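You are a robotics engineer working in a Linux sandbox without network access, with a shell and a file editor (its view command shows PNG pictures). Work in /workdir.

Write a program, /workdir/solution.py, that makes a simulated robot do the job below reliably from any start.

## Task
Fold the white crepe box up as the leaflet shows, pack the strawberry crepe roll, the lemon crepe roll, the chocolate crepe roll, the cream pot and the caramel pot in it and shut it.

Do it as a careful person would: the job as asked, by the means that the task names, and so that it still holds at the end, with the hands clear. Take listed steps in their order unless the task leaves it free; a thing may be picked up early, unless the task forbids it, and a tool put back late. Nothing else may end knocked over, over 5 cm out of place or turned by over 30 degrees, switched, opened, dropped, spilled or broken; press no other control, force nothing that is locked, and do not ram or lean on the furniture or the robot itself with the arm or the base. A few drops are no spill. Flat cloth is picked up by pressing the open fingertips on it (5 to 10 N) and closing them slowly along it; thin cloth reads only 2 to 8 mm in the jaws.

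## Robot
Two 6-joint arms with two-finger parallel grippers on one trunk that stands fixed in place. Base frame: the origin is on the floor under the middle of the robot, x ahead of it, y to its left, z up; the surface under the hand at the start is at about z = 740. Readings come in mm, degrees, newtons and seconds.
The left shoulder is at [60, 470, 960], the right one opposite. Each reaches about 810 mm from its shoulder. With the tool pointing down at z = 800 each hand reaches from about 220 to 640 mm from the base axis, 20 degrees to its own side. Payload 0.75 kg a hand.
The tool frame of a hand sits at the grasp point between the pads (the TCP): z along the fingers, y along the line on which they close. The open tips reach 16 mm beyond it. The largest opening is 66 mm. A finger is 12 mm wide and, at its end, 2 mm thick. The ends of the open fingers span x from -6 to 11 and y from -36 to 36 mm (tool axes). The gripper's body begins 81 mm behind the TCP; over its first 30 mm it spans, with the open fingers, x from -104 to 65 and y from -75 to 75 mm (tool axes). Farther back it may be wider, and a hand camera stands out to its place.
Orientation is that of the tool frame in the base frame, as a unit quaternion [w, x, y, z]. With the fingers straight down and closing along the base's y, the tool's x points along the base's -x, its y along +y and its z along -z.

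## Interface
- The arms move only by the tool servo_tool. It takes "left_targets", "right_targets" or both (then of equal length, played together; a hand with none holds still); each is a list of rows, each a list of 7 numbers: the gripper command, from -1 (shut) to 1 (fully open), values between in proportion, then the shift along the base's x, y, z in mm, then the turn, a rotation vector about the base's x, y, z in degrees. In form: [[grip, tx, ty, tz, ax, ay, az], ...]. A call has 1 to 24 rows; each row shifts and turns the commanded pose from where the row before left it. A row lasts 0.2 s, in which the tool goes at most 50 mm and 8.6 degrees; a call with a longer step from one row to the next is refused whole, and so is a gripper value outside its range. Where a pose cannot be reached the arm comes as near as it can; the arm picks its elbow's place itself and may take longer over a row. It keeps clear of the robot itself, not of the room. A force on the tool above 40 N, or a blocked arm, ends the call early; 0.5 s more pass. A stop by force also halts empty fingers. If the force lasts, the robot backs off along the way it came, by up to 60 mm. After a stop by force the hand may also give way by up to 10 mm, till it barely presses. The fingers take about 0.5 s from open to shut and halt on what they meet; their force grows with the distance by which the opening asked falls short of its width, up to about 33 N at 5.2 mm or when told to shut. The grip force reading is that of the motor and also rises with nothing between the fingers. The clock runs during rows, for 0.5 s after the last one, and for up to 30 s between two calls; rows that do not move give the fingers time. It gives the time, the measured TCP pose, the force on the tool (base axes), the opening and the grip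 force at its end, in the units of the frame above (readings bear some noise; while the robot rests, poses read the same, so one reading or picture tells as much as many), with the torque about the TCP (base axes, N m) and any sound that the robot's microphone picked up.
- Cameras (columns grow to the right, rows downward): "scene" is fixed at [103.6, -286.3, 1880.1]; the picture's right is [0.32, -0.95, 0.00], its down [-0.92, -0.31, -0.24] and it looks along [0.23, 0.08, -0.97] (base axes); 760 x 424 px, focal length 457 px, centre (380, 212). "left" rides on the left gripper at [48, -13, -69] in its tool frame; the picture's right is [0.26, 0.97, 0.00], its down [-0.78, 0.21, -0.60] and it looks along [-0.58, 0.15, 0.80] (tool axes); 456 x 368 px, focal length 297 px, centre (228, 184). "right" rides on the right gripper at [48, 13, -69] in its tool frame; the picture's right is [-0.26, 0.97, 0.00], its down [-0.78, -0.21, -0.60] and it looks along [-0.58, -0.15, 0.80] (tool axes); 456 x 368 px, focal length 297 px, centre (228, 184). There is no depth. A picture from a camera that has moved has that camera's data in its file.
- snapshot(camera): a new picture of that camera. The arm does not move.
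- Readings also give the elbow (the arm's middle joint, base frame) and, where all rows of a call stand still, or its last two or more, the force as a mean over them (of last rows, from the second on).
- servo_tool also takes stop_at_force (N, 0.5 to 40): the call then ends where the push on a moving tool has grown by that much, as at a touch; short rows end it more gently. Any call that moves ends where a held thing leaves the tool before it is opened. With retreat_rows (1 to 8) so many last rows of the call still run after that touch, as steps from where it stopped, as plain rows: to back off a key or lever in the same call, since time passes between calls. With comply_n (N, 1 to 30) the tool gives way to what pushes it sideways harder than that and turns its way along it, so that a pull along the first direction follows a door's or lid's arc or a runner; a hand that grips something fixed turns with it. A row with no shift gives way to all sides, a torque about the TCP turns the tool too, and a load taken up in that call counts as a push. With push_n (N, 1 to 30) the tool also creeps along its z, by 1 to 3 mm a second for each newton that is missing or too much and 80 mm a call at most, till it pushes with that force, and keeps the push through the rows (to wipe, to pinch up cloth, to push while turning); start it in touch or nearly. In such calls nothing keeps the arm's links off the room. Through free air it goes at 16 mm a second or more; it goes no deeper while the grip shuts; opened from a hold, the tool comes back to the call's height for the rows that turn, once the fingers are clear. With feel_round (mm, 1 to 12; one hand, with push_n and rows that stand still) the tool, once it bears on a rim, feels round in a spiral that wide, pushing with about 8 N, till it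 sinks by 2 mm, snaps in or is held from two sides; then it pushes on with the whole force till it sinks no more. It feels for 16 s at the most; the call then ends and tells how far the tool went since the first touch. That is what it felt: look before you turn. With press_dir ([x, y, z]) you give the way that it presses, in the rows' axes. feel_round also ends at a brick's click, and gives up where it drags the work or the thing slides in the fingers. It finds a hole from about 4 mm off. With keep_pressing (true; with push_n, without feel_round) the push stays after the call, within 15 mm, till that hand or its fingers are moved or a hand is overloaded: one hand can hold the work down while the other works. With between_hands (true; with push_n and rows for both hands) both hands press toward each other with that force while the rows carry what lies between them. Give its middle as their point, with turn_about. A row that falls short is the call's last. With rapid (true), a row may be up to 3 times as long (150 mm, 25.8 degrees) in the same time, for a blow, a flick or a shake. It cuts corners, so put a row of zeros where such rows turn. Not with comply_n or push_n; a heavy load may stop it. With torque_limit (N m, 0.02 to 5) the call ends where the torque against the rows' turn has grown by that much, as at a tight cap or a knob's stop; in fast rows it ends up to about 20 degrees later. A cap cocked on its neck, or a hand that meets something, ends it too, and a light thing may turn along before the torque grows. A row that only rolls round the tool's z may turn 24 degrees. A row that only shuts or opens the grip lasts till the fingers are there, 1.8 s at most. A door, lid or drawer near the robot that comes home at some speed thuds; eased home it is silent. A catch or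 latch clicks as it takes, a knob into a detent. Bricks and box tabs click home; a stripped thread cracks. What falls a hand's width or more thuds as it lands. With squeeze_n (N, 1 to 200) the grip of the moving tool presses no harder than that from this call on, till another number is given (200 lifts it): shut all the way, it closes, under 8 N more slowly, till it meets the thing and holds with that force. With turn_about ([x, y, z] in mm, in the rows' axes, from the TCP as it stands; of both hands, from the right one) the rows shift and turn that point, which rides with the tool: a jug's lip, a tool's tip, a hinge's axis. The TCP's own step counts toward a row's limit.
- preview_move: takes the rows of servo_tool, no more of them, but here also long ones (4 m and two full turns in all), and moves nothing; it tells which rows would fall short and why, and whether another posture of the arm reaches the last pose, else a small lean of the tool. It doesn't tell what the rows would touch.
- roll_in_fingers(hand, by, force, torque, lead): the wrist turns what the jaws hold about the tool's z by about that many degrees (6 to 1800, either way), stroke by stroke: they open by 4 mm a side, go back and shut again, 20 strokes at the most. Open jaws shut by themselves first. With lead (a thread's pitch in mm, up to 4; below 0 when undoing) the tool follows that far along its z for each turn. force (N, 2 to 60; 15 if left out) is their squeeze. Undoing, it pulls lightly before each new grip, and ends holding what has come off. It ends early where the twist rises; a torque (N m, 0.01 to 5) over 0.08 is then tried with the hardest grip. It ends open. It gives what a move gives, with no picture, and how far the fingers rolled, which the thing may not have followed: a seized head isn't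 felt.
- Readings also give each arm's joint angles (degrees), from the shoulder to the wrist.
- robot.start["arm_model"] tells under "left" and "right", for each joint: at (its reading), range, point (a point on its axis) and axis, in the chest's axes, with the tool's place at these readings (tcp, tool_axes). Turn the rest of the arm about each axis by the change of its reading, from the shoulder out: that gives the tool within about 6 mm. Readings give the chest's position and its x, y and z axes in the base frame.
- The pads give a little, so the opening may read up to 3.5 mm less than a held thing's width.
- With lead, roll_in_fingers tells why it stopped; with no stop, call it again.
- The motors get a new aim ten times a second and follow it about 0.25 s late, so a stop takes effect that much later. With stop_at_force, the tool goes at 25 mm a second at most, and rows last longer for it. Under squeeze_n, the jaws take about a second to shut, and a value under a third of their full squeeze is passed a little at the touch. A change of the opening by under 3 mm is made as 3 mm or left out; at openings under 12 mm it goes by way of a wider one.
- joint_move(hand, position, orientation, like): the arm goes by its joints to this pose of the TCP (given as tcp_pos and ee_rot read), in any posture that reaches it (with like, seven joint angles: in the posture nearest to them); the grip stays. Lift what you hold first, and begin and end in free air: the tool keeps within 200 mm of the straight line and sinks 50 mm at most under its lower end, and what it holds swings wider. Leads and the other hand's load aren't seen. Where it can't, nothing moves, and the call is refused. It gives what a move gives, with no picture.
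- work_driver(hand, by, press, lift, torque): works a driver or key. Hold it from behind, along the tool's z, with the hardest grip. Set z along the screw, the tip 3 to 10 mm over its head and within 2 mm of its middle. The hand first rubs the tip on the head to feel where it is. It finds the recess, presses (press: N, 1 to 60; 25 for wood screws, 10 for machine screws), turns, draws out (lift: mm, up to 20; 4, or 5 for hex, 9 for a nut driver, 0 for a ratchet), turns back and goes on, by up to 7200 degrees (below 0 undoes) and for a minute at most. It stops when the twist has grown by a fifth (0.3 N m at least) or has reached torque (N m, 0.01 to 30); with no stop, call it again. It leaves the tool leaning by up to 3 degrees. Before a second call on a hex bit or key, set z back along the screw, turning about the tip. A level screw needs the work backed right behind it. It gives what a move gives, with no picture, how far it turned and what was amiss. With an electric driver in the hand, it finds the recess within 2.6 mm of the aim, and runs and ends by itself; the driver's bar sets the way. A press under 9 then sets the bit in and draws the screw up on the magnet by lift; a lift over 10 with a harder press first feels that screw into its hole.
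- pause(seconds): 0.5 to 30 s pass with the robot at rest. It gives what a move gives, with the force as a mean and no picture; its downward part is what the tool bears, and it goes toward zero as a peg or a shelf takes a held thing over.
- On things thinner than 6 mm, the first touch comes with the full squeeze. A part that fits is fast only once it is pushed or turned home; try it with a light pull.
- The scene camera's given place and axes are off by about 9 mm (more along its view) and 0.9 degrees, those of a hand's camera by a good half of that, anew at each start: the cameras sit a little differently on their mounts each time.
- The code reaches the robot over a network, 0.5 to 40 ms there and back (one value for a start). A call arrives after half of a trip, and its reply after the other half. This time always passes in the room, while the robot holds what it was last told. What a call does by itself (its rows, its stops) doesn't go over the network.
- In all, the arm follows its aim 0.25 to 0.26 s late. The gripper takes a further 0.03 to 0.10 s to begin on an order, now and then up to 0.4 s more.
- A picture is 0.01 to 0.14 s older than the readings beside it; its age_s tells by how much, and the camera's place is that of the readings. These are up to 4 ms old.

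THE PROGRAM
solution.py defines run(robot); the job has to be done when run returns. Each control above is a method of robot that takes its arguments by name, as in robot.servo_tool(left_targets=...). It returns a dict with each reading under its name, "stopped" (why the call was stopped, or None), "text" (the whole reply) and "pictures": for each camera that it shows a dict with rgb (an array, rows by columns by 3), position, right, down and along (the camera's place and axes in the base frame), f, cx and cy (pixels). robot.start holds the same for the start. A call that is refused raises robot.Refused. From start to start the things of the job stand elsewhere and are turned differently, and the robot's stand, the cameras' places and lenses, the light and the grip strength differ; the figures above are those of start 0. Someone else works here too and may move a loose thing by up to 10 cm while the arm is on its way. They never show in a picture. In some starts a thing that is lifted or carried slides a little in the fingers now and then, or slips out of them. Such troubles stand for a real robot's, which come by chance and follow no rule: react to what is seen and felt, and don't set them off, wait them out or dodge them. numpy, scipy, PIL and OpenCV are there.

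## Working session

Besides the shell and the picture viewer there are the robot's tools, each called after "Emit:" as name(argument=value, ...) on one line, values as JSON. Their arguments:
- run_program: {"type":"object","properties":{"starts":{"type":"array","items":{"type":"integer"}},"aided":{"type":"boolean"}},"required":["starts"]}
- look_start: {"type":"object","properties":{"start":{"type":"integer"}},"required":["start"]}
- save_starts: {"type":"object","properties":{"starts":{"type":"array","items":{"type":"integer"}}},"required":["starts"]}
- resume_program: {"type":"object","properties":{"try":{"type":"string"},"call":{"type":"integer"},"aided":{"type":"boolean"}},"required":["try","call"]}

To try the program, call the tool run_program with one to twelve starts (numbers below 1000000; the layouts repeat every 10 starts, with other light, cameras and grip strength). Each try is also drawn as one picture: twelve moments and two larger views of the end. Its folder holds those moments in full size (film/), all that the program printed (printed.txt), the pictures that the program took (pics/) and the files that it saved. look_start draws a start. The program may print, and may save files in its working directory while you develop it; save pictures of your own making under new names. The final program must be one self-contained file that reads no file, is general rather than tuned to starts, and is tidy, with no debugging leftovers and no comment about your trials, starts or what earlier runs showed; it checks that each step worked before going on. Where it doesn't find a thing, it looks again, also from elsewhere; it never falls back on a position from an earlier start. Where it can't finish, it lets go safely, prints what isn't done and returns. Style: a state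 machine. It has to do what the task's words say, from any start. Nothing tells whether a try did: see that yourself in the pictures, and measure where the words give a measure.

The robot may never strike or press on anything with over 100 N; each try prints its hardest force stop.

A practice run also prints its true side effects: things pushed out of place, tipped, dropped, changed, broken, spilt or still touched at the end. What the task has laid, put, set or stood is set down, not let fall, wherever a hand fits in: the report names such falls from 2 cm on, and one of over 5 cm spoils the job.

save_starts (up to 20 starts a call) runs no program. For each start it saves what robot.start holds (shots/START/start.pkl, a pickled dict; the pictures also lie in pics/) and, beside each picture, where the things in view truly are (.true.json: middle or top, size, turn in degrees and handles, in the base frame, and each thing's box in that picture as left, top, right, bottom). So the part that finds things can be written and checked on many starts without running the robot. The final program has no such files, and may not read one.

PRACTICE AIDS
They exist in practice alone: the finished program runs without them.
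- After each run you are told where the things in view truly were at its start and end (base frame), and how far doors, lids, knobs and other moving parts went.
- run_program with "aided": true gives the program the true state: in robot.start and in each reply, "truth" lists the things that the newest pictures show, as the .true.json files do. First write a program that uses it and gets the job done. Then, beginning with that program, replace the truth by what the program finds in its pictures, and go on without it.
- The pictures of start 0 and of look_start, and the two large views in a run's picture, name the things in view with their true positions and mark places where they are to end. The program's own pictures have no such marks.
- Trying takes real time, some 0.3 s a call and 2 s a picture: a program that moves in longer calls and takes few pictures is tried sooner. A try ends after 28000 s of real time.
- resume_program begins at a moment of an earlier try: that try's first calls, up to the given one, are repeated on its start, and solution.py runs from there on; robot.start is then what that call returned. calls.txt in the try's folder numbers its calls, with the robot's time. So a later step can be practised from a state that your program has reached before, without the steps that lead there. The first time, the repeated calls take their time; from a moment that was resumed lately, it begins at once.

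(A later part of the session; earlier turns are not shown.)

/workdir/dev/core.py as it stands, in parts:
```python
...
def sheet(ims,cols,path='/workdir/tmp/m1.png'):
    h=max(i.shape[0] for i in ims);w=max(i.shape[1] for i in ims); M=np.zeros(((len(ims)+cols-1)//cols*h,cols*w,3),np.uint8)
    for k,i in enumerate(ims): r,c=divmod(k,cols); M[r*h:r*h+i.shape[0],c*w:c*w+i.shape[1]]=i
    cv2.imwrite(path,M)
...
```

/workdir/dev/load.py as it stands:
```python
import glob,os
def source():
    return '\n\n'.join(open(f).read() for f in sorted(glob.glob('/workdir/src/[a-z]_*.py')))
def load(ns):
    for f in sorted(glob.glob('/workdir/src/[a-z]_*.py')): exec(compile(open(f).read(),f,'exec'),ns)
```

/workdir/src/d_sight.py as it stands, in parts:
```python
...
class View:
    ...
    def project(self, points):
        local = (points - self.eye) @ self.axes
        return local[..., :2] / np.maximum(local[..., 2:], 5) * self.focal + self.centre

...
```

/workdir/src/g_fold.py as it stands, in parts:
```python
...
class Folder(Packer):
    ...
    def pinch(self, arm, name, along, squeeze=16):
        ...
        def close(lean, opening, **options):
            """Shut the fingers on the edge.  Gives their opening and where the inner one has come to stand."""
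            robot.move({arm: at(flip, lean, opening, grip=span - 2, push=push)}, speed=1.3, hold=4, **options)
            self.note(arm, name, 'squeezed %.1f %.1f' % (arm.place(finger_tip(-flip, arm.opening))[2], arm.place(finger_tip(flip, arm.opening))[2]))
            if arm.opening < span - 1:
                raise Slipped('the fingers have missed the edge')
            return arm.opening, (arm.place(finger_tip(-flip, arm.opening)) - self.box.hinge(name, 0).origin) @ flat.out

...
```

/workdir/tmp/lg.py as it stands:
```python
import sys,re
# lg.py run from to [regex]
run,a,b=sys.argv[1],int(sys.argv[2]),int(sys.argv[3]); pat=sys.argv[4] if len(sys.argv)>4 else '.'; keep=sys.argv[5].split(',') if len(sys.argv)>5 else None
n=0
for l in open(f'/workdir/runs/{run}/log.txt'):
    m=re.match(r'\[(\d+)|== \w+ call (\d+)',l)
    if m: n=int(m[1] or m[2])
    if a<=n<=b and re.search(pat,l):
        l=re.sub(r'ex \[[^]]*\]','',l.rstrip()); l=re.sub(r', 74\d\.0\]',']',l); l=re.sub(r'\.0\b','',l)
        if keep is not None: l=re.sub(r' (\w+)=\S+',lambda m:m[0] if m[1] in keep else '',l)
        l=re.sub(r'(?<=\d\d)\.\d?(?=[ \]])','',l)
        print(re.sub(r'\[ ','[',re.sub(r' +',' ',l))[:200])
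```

```bash
cd /workdir; python3 tmp/lg.py 101_start3 493 951 'squeezed|rolled|flat|TROUBLE|ASSIST|== ' wN,wF,flap | sed -E 's/ r at \[[^]]*\] err \[[^]]*\] F \[[^]]*\]//; s/^\[[0-9]+\] //; s/squeezed/sq/; s/rolled/r/; s/== lid_edges call ([0-9]+) t [0-9]+/\n\1:/' | tr '\n' ' ' | sed -E 's/ ([0-9]+:)/\n\1/g' | cut -c1-200; python3 tmp/lg.py 101_start1 356 558 'squeezed|rolled|flat|TROUBLE|ASSIST|== ' wN,wF,flap | sed -E 's/ r at \[[^]]*\] err \[[^]]*\] F \[[^]]*\]//; s/^\[[0-9]+\] //; s/squeezed/sq/; s/rolled/r/; s/== lid_edges call ([0-9]+) t [0-9]+/\n\1:/' | tr '\n' ' ' | sed -E 's/ ([0-9]+:)/\n\1/g' | cut -c1-200
```

```text
493: sq 743 740 op 53 wN=0.7 sq 742 739 op 49 wN=1.7 r 12 op 48 wN=15.7 r 24 op 48 wN=29.1 ASSIST wN 8 21.9 
529: sq 743 745 op 38 wN=3.6 ASSIST wN 37 13.6 
539: sq 743 744 op 40 wN=2.7 
549: sq 743 741 op 42 wN=1.3 
563: sq 743 742 op 41 wN=0.5 
577: sq 743 740 op 41 wN=0.4 ASSIST wN -1 9.1 
591: sq 743 742 op 40 wN=0.2 ASSIST wN 1 9.2 
602: sq 743 742 op 40 wN=0.1 
613: sq 743 741 op 41 wN=0.3 
627: sq 743 743 op 40 wN=0.3 
638: sq 743 743 op 41 wN=0.1 ASSIST wN 23 8.9 
649: sq 743 742 op 42 wN=0.9 r 12 op 36 wN=0.8 
661: sq 740 738 op 41 wN=8.9 
675: sq 740 738 op 42 wN=9.4 sq 740 738 op 40 wN=9.4 
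691: sq 740 738 op 41 wN=9.4 
705: sq 740 738 op 41 wN=9.4 
717: TROUBLE 737 play < move < pinch < lid_edges 
743: sq 742 740 op 53 wN=10.1 sq 742 739 op 49 wN=10 r 12 op 46 wN=24.1 r 24 op 45 wN=37.2 r 50 op 42 wN=60.5 
764: TROUBLE 772 play < move < hem < lid_edges 
778: flat op 7 wN=155.9 
791: flat op 6.7 wN=166.3 
803: sq 742 740 op 57 wF=0.9 sq 742 740 op 48 wF=1 r 12 op 42 wF=0.1 
822: sq 742 741 op 55 wF=0.9 sq 742 740 op 53 wF=0.3 r 12 op 52 wF=15.9 r 24 op 46 wF=1.9 r 50 op 45 wF=1.9 
842: sq 742 742 op 56 wF=2.3 sq 742 741 op 56 wF=2 r 12 op 55 wF=17.7 r 24 op 49 wF=3 r 50 op 42 wF=3 
862: sq 742 741 op 53 wF=4.2 r 12 op 53 wF=18.3 r 24 op 50 wF=31.9 r 50 op 44 wF=14.6 
877: sq 742 742 op 45 wF=17.8 r 12 op 41 wF=30.5 r 24 op 49 wF=15.1 r 50 op 42 wF=15.1 ASSIST wF 6 15.1 
892: sq 742 743 op 49 wF=16.7 r 12 op 45 wF=29.5 r 24 op 44 wF=42.7 
907: sq 742 744 op 41 wF=32.9 r 12 op 38 wF=45.2 r 24 op 41 wF=30.4 r 50 op 41 wF=56.4 
922: sq 742 744 op 40 wF=27.2 r 12 op 38 wF=39.5 r 24 op 38 wF=51.6 r 50 op 37 wF=78.3 
937: flat op 7.7 wF=152.6 
ASSIST front 38 84.9 ASSIST rim 81 33.9 
356: ASSIST front 85 51.8 ASSIST inner 98 73.3 sq 742 740 op 51 wN=0.6 sq 742 739 op 49 wN=1.1 r 12 op 49 wN=15.6 r 24 op 48 wN=29.3 r 50 op 45 wN=58 
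393: sq 742 745 op 43 wN=26.9 r 12 op 42 wN=39.7 r 24 op 41 wN=52.9 r 50 op 38 wN=81 
408: flat op 6.6 wN=153.5 
421: flat op 7 wN=164.2 
433: sq 743 741 op 56 wF=0.6 sq 743 740 op 47 wF=0.8 r 12 op 47 wF=14.4 r 24 op 46 wF=27.5 r 50 op 43 wF=53 
455: sq 743 745 op 43 wF=20.9 r 12 op 41 wF=32.8 r 24 op 40 wF=45.1 r 50 op 40 wF=70.8 
470: flat op 6.6 wF=154.8 
483: flat op 5.1 wF=172 
495: sq 743 741 op 55 flap=0.5 sq 743 741 op 48 flap=1 r 12 op 47 flap=15 r 24 op 47 flap=28.2 r 50 op 44 flap=56.3 
517: sq 743 745 op 51 flap=20.7 r 12 op 50 flap=35.3 r 24 op 48 flap=50.3 r 50 op 42 flap=81.3 
532: sq 742 744 op 49 flap=28.6 r 12 op 47 flap=44 r 24 op 44 flap=59.7 ASSIST flap 21 47.2 
546: flat op 8.8 flap=140.5 ASSIST flap 98 77 
558: == packing call 558 t 886 
```

```bash
cd /workdir; python3 tmp/lg.py 101_start3 493 680 'look' wN | cut -c1-100 | head -24; python3 - <<'E'
import glob,cv2,numpy as np,sys
sys.path.insert(0,'/workdir/dev')
from core import sheet
fs=[f for f in sorted(glob.glob('/workdir/runs/101_start3/look_*.jpg')) if 510<=int(f[-8:-4])<=600]
print([f[-8:-4] for f in fs[:6]]); sheet([cv2.imread(f) for f in fs[:6]],3)
E
```

```text
[493 t799] look l24:0.58 box [378 4.6 3.3] [378, 6] -178 
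[496 t808] look s357:0.63 box [378 4.4 2.4] [378, 6] -178 
[498 t815] look l15:0.55 box [377 5.3 2.2] [378, 6] -178 
[508 t824] look l57:0.51 r40:0.64 box [404 -21 0. ] [404, -13] 179 
[511 t833] look r75:0.52 box [407 -15 -1. ] [404, -13] 179 
[529 t856] look r64:0.40 box [400 -8.8 -2.4] [412, -11] 179 wN=8/22
[539 t868] look r79:0.41 box [402 -9.3 -3.7] [411, -7] -178 wN=37/14
[549 t880] look r78:0.42 box [396 -10 -1. ] [406, -7] -177 wN=4/12
[563 t895] look r75:0.32 box [394 -8.4 -0.2] [404, -7] -177 wN=5/11
[577 t910] look r76:0.42 box [394 -8.2 -0. ] [403, -6] -177 wN=2/10
[591 t926] look r73:0.38 box [395 -8.8 -0.4] [402, -5] -177 wN=-1/9
[602 t938] look r77:0.39 box [394 -6. -0.2] [401, -4] -177 wN=1/9
[613 t950] look r76:0.36 box [394 -6.5 -0.3] [401, -2] -176 wN=6/9
[627 t965] look r75:0.33 box [393 -7.7 -0. ] [400, -3] -176 wN=11/9
[638 t977] look r78:0.32 box [392 -15 1. ] [401, -1] -174 wN=15/9
[649 t989] look r78:0.34 box [392 -16 0.7] [401, 1] -173 wN=23/9
[661 t1003] look r76:0.33 box [391 -18 1.2] [401, 4] -171 wN=3/9
[675 t1018] look r73:0.35 box [393 -21 0.3] [404, 6] -170 wN=5/9
['0511', '0529', '0539', '0549', '0563', '0577']
```

View /workdir/tmp/m1.png

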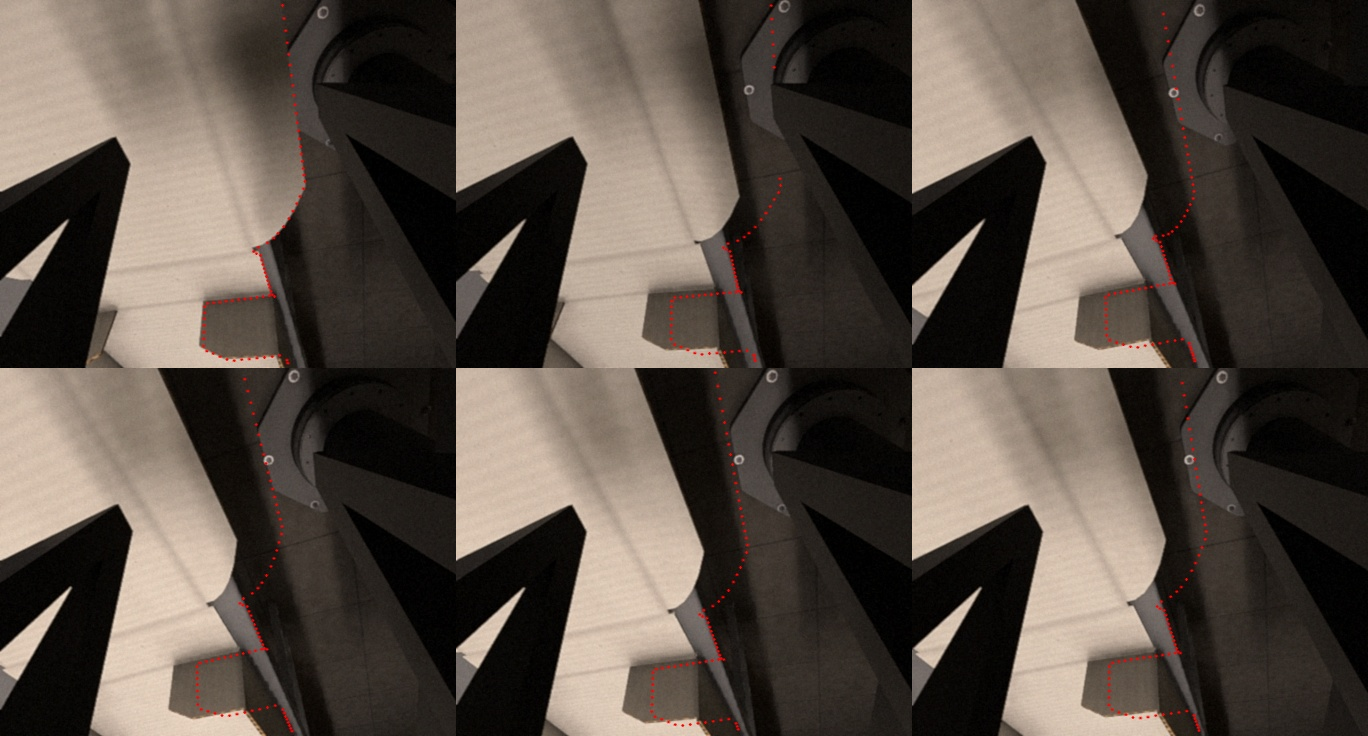

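```bash
cd /workdir; cat > tmp/c1.py <<'E'
import sys; sys.path.insert(0,'/workdir/dev')
from harness import *
import glob
ims=[]
for s,calls in ((3,(511,493)),(0,(435,587)),(1,(546,558)),(8,(333,543))):
    fs=sorted(glob.glob(f'/workdir/runs/101_start{s}/look_*.pkl'))
    for c in calls:
        f=min(fs,key=lambda f:abs(int(f[-8:-4])-c)); d=pickle.load(open(f,'rb')); v=d['views'][0]
        rgb=v.rgb
        if not v.arm:
            u=v.project(d['truth'].at(0,-80)[None])[0].astype(int); x0=np.clip(u[0]-152,0,760-304); y0=np.clip(u[1]-122,0,424-245); rgb=cv2.resize(rgb[y0:y0+245,x0:x0+304],(456,368))
        g=cv2.GaussianBlur(rgb.astype(np.float32),(0,0),1.2)+12
        w=np.log(g[...,0]/g[...,2]); w=((w-np.percentile(w,5))*900).clip(0,255).astype(np.uint8)
        ims.append(cv2.resize(np.vstack([rgb[:,:,::-1],np.dstack([w]*3)]),None,fx=.7,fy=.7,interpolation=cv2.INTER_AREA))
sheet(ims,4)
E
python3 tmp/c1.py
```

```text
(no output)
```

View /workdir/tmp/m1.png

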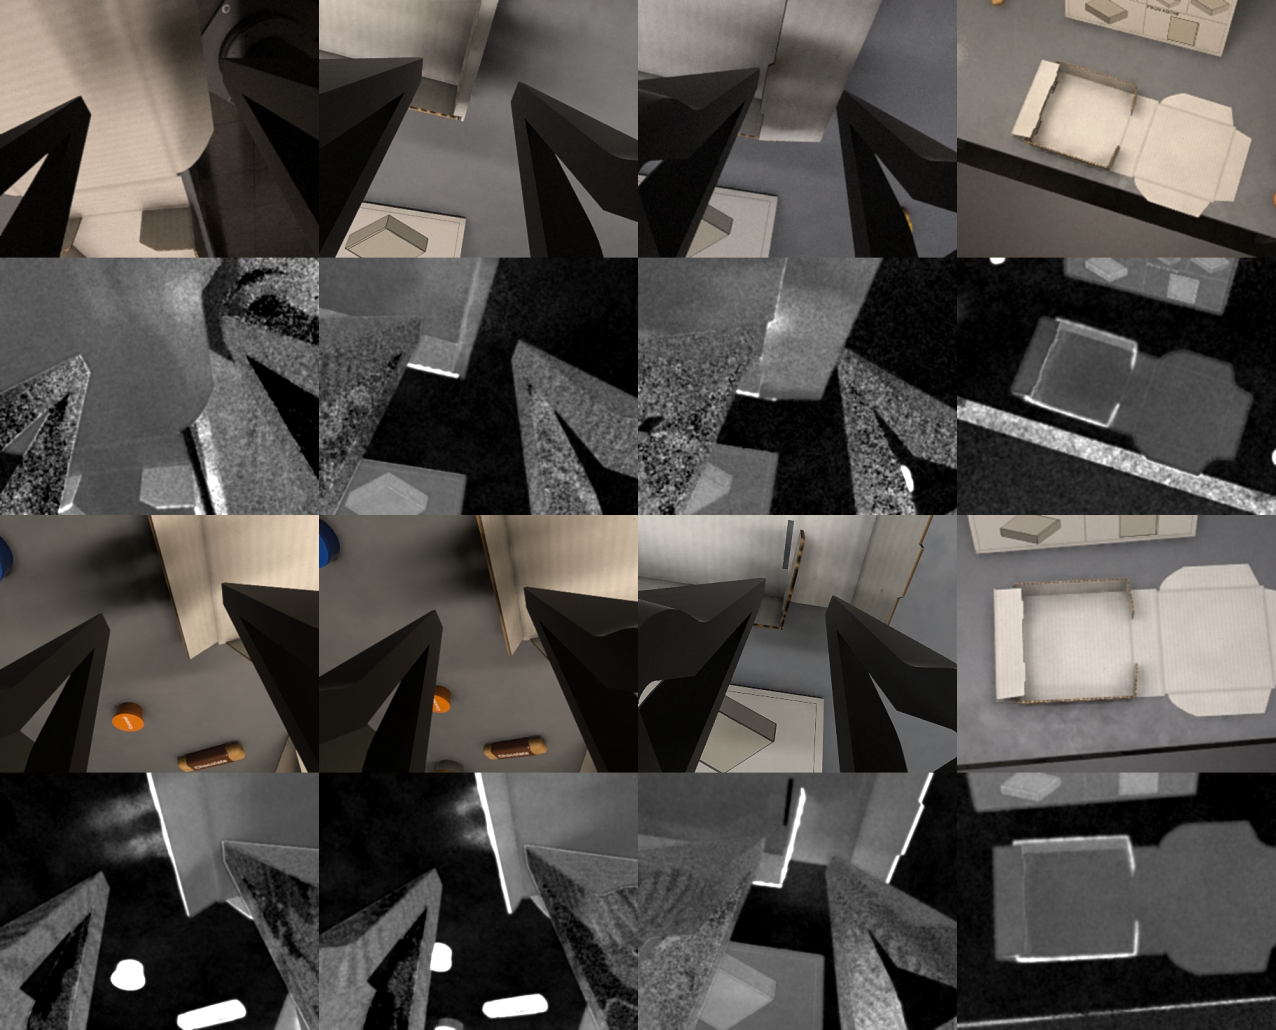

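```bash
cd /workdir; wc -l src/*.py dev/*.py; cat src/a_base.py src/b_arm.py
```

```text
    97 src/a_base.py
   287 src/b_arm.py
   147 src/c_box.py
   206 src/d_sight.py
    89 src/e_goods.py
   166 src/f_cell.py
   258 src/f_pack.py
   313 src/g_fold.py
   127 src/h_lid.py
   110 src/j_job.py
    24 dev/core.py
    40 dev/exp_cycle.py
    24 dev/exp_pinch.py
    30 dev/exp_slip.py
    33 dev/exp_trials.py
    65 dev/fit0.py
    25 dev/fit1.py
   110 dev/harness.py
   235 dev/lib.py
     5 dev/load.py
    20 dev/vis.py
  2411 total
"""Fold a roll-end box up from its flat blank, pack it and shut it, with two arms.

Lengths are in mm, angles in degrees and forces in N.  The program works in a frame in which the
blank's lid lies to the robot's right; if it lies to the left, readings and orders are mirrored.
"""
import re
from collections import Counter, namedtuple
from itertools import product

import cv2
import numpy as np
from scipy.spatial import ConvexHull
from scipy.spatial.transform import Rotation

TABLE = 740.0
EX, EY, EZ = np.eye(3)
ZERO = np.zeros(3)


class Trouble(Exception):
    """A step did not go as planned."""


class Slipped(Trouble):
    """What the fingers held has left them."""


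# ---------------------------------------------------------------------------------- geometry

def vec(*values):
    return np.array(values, float)


def norm(v):
    return float(np.linalg.norm(v))


def unit(v):
    return np.asarray(v, float) / norm(v)


def sin(angle):
    return np.sin(np.radians(angle))


def cos(angle):
    return np.cos(np.radians(angle))


def atan2(y, x):
    return np.degrees(np.arctan2(y, x))


def wrap(angle):
    return (angle + 180) % 360 - 180


def turn(rotation_vector):
    return cv2.Rodrigues(np.radians(np.asarray(rotation_vector, float)))[0]


def turn_vector(matrix):
    return Rotation.from_matrix(matrix).as_rotvec(degrees=True)


def tool_axes(along, closing):
    """The tool's orientation with its fingers along one direction and closing along another."""
    z = unit(along)
    y = unit(closing - z * (z @ closing))
    return np.column_stack([np.cross(y, z), y, z])


class Solid:
    """A convex body, given by its corners."""

    def __init__(self, corners):
        self.corners = np.array(corners, float)
        planes = np.unique(ConvexHull(self.corners).equations.round(5), axis=0)
        self.normals, self.offsets = planes[:, :3], planes[:, 3]

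    @classmethod
    def block(cls, xs, ys, zs):
        return cls([(x, y, z) for x in xs for y in ys for z in zs])

    def distance(self, points):
        """How far each point lies outside (less than the true distance near corners)."""
        return (points @ self.normals.T + self.offsets).max(-1)

    def hides(self, eye, points, margin=0.0):
        """Whether the body lies between the eye and each point."""
        start = self.normals @ eye + self.offsets - margin
        rate = (points - eye) @ self.normals.T
        with np.errstate(divide='ignore', invalid='ignore'):
            at = -start / rate
        enter = np.where(rate < 0, at, 0).max(1)
        leave = np.where(rate >= 0, at, 1).min(1)
        return np.maximum(enter, 0) < np.minimum(leave, 1)
# -------------------------------------------------------------------------------------- arms

OPEN = 66.0
TIP = vec(2.5, 0, 16)                       # the middle of the shut fingertips, in tool axes
DOWN = np.diag([-1.0, 1.0, -1.0])
MOST = 35.0                                 # the largest force reading that is planned for
JOINT_LOW = vec(-175, -102, 4, -172, 12, -172)
JOINT_HIGH = vec(175, 68, 176, 172, 124, 172)
PLAY = vec(.15, .68, .42, .2, .22, .2)      # how far friction keeps each joint behind its aim
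SAG = vec(0, .16, .17, 1.0, .1, .3)         # how far each joint gives to gravity, per N m
GIVE = vec(.8, .21, .21, .8, .35, 2.0)      # how far it gives to a load on the tool, per N m

BODY = [Solid.block((-24, 24), (-75, 75), (-125, -81)),
        Solid.block((38, 68), (-35, 35), (-95, -58)),
        Solid.block((-104, -24), (-45, 45), (-145, -92)),
        Solid.block((-35, 35), (-35, 35), (-200, -125))]
FINGER = Solid([(TIP[0] + x * half, y, z) for x in (-1, 1)
                for z, half, thick in ((16, 6, 2), (-39, 23, 20), (-62, 30, 20), (-81, 30, 20))
                for y in (0, thick)])

Way = namedtuple('Way', 'p R grip push', defaults=(None, None))
Way.__doc__ = """A pose of the TCP, with the opening and the force to exert there."""


def way(place, axes, point=TIP, grip=None, push=None):
    """The Way that puts a point of the tool at a place."""
    return Way(place - axes @ point, axes, grip, push)


def finger_tip(side, opening=OPEN):
    """The inner edge of the tip of the finger on the tool's +y or -y side."""
    return TIP + vec(0, side * opening / 2, 0)


class Arm:
    """One arm: its kinematics, its errors and what it was last told."""

    def __init__(self, name):
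        self.name = name
        self.side = 1 if name == 'left' else -1
        self.shoulder = vec(60, 470 * self.side, 960)
        self.offset = np.zeros(6)       # true less read joint angles
        self.mount = np.zeros(6)        # shift and turn of the camera on its mount
        self.sense = np.zeros(6)        # which way each joint last moved
        self.read = self.aim = self.order = None
        self.force = ZERO
        self.opening = self.grip = OPEN
        self.push = ZERO

    def chain(self, q):
        """The TCP's place and axes, and a point on and the direction of each joint's axis."""
        roll = -self.side * EZ
        links = ((ZERO, roll), (ZERO, EY), (vec(59.5, 0, 300), EY),
                 (300 * EZ, roll), (ZERO, EY), (ZERO, roll))
        p, R, points, axes = self.shoulder, np.eye(3), [], []
        for (shift, axis), angle in zip(links, q):
            p = p + R @ shift
            points.append(p)
            axes.append(R @ axis)
            R = R @ turn(axis * angle)
        return p + 199.8 * R[:, 2], R, np.array(points), np.array(axes)

    def joints(self, p, R):
        """The joint angles for a pose of the TCP, or None if it is too far away."""
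        wrist = p - 199.8 * R[:, 2] - self.shoulder
        upper, skew = np.hypot(59.5, 300), atan2(59.5, 300)
        c = (wrist @ wrist - upper ** 2 - 300 ** 2) / (600 * upper)
        if abs(c) > 1:
            return None
        bend = np.degrees(np.arccos(c))
        waist = atan2(wrist[1], wrist[0])
        lift = atan2(norm(wrist[:2]), wrist[2]) - atan2(300 * sin(bend), upper + 300 * c) - skew
        M = (turn(waist * EZ) @ turn((lift + bend + skew) * EY)).T @ R
        s = -self.side
        return vec(s * waist, lift, bend + skew, s * atan2(M[1, 2], M[0, 2]),
                   atan2(norm(M[:2, 2]), M[2, 2]), s * atan2(M[2, 1], -M[2, 0]))

    def reach(self, target):
        """The joint angles for a Way, or None if the arm can't take it with room to spare."""
        q = self.joints(target.p, target.R)
        if q is None or q[2] < 28 or np.any(q < JOINT_LOW) or np.any(q > JOINT_HIGH):
            return None
        return q

    def follows(self, path):
        """Whether the arm can pass through these Ways without its wrist swinging round between them."""
        joints = [self.reach(target) for target in path]
        return all(q is not None for q in joints) and np.abs(np.diff(joints, axis=0)).max() < 70

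    def pose(self):
        """Where the TCP truly is."""
        return Way(*self.chain(self.read + self.offset)[:2])

    def aimed(self):
        """Where the TCP is meant to be."""
        return Way(*self.chain(self.aim)[:2])

    def place(self, point=TIP):
        p, R = self.pose()[:2]
        return p + R @ point

    def lag(self, q, push):
        """How far the joints stay behind their orders at these angles."""
        p, R, points, axes = self.chain(q)
        elbow, wrist = points[2], points[3]
        moment = GIVE * np.sum(np.cross(axes, p - points) * push, 1) / 1000
        for last, mass, middle in ((2, .8, (self.shoulder + elbow) / 2), (3, .7, (elbow + wrist) / 2),
                                   (6, .8, wrist + R @ vec(-10, 0, 100))):
            moment[:last] += (SAG * np.cross(axes, middle - points)[:, 2])[:last] * mass * 9.81e-3
        return moment + PLAY * self.sense

    def bearable(self, q, push):
        """As much of a push as keeps the force reading, with the joints' friction in it, off its limit."""
        p, _, points, axes = self.chain(q)
        levers = np.hstack([np.cross(axes, p - points) / 1000, axes])
        friction = np.linalg.solve(levers, PLAY * self.sense / GIVE)[:3]
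        return next((push * share for share in np.arange(1, .3, -.03) if norm(push * share + friction) < MOST), push * .3)

    def row(self, q, grip, push):
        """The servo row that brings the joints to these true angles."""
        self.sense = np.clip(self.sense + (q - self.aim) / .08, -1, 1)
        self.aim, self.grip, self.push = q, grip, push
        p, R = self.chain(q - self.offset + self.lag(q, self.bearable(q, push)))[:2]
        (p0, R0), self.order = self.order, (p, R)
        return [np.clip(2 * grip / OPEN - 1, -1, 1), *(p - p0), *turn_vector(R @ R0.T)]

    def learn(self):
        """Work out, from where the arm has come to rest in free air, what the robot takes its order to be."""
        error = self.aim - self.read - self.offset
        stuck = np.abs(self.sense) < .9
        share = stuck * (np.clip(self.sense + error / PLAY, -1, 1) - self.sense) * PLAY
        self.order = self.chain(self.aim - self.offset + self.lag(self.aim, ZERO) - error + share)[:2]
        return error

    def solids(self, q=None, opening=None):
        """The arm's bodies, each as (solid, origin, axes)."""
        p, R, points, _ = self.chain(self.read + self.offset if q is None else q)
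        half = (self.opening if opening is None else opening) / 2
        parts = [(body, p, R) for body in BODY]
        parts += [(FINGER, p + R[:, 1] * s * half, R * vec(1, s, 1)) for s in (1, -1)]
        for a, b in ((points[0], points[2]), (points[2], points[3])):
            parts.append((LINK, a, tool_axes(b - a, np.cross(b - a, EZ) + 1e-6 * EY)))
        return parts


LINK = Solid.block((-45, 45), (-45, 45), (-40, 335))


class Robot:
    """The two arms, moved in true coordinates, and the cameras."""

    def __init__(self, link):
        self.link = link
        self.mirrored = False
        self.left, self.right = self.arms = Arm('left'), Arm('right')
        self.clicks = 0
        self.take(link.start)
        for arm in self.arms:
            self.restart(arm)
            arm.order = (arm.order[0] + vec(1, 0, 8), DOWN)

    def outer(self, name):
        """What the robot calls this hand or camera."""
        return {'left': 'right', 'right': 'left'}.get(name, name) if self.mirrored else name

    def flip(self):
        return vec(1, -1 if self.mirrored else 1, 1)

    def mirror(self):
        """Swap left and right in all that follows."""
        self.mirrored = not self.mirrored
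        self.left, self.right = self.arms = self.right, self.left
        m = vec(1, -1, 1)
        for arm, name in zip(self.arms, ('left', 'right')):
            arm.name, arm.side, arm.shoulder = name, -arm.side, arm.shoulder * m
            arm.order = (arm.order[0] * m, arm.order[1] * np.outer(m, m))

    def take(self, reply):
        m = self.flip()
        for arm in self.arms:
            name = self.outer(arm.name)
            w, x, y, z = reply[name + '_ee_rot']
            R = Rotation.from_quat([x, y, z, w]).as_matrix() * np.outer(m, m)
            q = arm.joints(np.array(reply[name + '_tcp_pos']) * m, R)
            arm.read = np.delete(reply[name + '_joint angles'], 2) if q is None else q
            arm.opening = reply[name + '_opening']
            arm.force = np.array(reply[name + '_force']) * m
        self.time = reply['t']
        self.clicks += sum(line.count('click') for line in reply['text'].splitlines() if line.startswith('heard'))

    @staticmethod
    def restart(arm):
        """After a stop the orders go on from where the arm stands."""
        arm.aim, arm.order, arm.push = arm.read + arm.offset, arm.chain(arm.read)[:2], ZERO

    def play(self, steps, holding=False, **options):
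        """Send each arm through its list of (joint angles, opening, push)."""
        m = self.flip()
        signs = np.r_[1, m, m * m[1]]
        table, owners = [], []
        for i in range(max(map(len, steps.values()))):
            rows = np.array([signs * arm.row(*path[min(i, len(path) - 1)]) for arm, path in steps.items()])
            parts = int(max(max(norm(row[1:4]) / 49, norm(row[4:]) / 8.5) for row in rows)) + 1
            rows[:, 1:] /= parts
            table, owners = table + [rows] * parts, owners + [i] * parts
        for first in range(0, len(table), 24):
            chunk = np.array(table[first:first + 24])
            rows = {self.outer(arm.name) + '_targets': chunk[:, i].tolist() for i, arm in enumerate(steps)}
            reply = self.link.servo_tool(**rows, **options)
            self.take(reply)
            why = reply['stopped'] or ('out of reach' if any('reach' in key for key in reply) else '')
            if not why:
                continue
            for arm in steps:
                self.restart(arm)
            if 'left the tool' not in why:
                raise Trouble(f'the move was stopped: {why}')
            if holding:
                raise Slipped('what the fingers held has left them')
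            row = re.search(r'row (\d+)', why)
            done = owners[first + min(int(row[1]) if row else 24, len(chunk)) - 1]
            return self.play({arm: path[min(done, len(path) - 1):] for arm, path in steps.items()}, **options)

    def move(self, paths, speed=26.0, spin=5.5, hold=0, **options):
        """Move the arms in straight lines through their Ways, which they pass together."""
        paths = {arm: [path] if isinstance(path, Way) else path for arm, path in paths.items()}
        now = {arm: arm.aimed()._replace(grip=arm.grip, push=arm.push) for arm in paths}
        steps = {arm: [] for arm in paths}
        for i in range(max(map(len, paths.values()))):
            legs, count = {}, 1
            for arm, path in paths.items():
                a, b = now[arm], path[min(i, len(path) - 1)]
                b = Way(b.p, b.R, a.grip if b.grip is None else b.grip, ZERO if b.push is None else b.push)
                swing = turn_vector(b.R @ a.R.T)
                count = max(count, int(np.ceil(max(norm(b.p - a.p) / speed + norm(b.push - a.push) / 12, norm(swing) / spin) - 1e-3)))
                legs[arm], now[arm] = (a, b, swing), b
            for arm, (a, b, swing) in legs.items():
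                for t in np.arange(1, count + 1) / count:
                    q = arm.reach(Way(a.p + (b.p - a.p) * t, turn(swing * t) @ a.R))
                    if q is None:
                        raise Trouble(f'the {self.outer(arm.name)} arm does not reach {b.p.round()}')
                    steps[arm].append((q, a.grip + (b.grip - a.grip) * t, a.push + (b.push - a.push) * t))
        self.play({arm: path + path[-1:] * hold for arm, path in steps.items()}, **options)

    def swing(self, targets):
        """Move the arms through free air, each joint evenly."""
        steps = {}
        for arm, target in targets.items():
            end = arm.reach(target)
            if end is None:
                raise Trouble(f'the {self.outer(arm.name)} arm does not reach {target.p.round()}')
            probe = [arm.chain(q) for q in np.linspace(arm.aim, end, 11)]
            pace = max(max(norm(a[0] - b[0]) / 34, norm(turn_vector(a[1] @ b[1].T)) / 6.8)
                       for a, b in zip(probe, probe[1:]))
            grip = arm.grip if target.grip is None else target.grip
            steps[arm] = [(q, grip, ZERO) for q in np.linspace(arm.aim, end, int(10 * pace) + 2)[1:]]
        self.play(steps)
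        for arm in steps:
            arm.learn()

    def settle(self, *arms, within=0.7):
        """Correct what the arms, in free air, still are off their aims."""
        for _ in range(2):
            off = [arm for arm in arms if norm(arm.pose().p - arm.aimed().p) > within]
            if not off:
                break
            for arm in off:
                error = arm.learn()
                arm.sense = np.where(np.abs(error) > .04, np.sign(error), arm.sense)
            self.play({arm: [(arm.aim, arm.grip, ZERO)] for arm in off})

    def set_grip(self, arm, opening, rows=3, **options):
        self.play({arm: [(arm.aim, opening, arm.push)] * rows}, **options)

    def wait(self, seconds):
        self.take(self.link.pause(seconds=seconds))

    def picture(self, camera):
        """A new picture, as (pixels, focal length, centre, camera place, camera axes)."""
        name = self.outer(camera)
        shot = self.link.snapshot(camera=name)['pictures'][name]
        m = self.flip()
        rgb, centre = np.asarray(shot['rgb']), vec(shot['cx'], shot['cy'])
        axes = np.column_stack([shot['right'], shot['down'], shot['along']]) * m[:, None]
        if self.mirrored:
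            rgb, centre[0], axes[:, 0] = rgb[:, ::-1].copy(), rgb.shape[1] - centre[0], -axes[:, 0]
        return rgb, shot['f'], centre - .5, np.array(shot['position']) * m, axes
```

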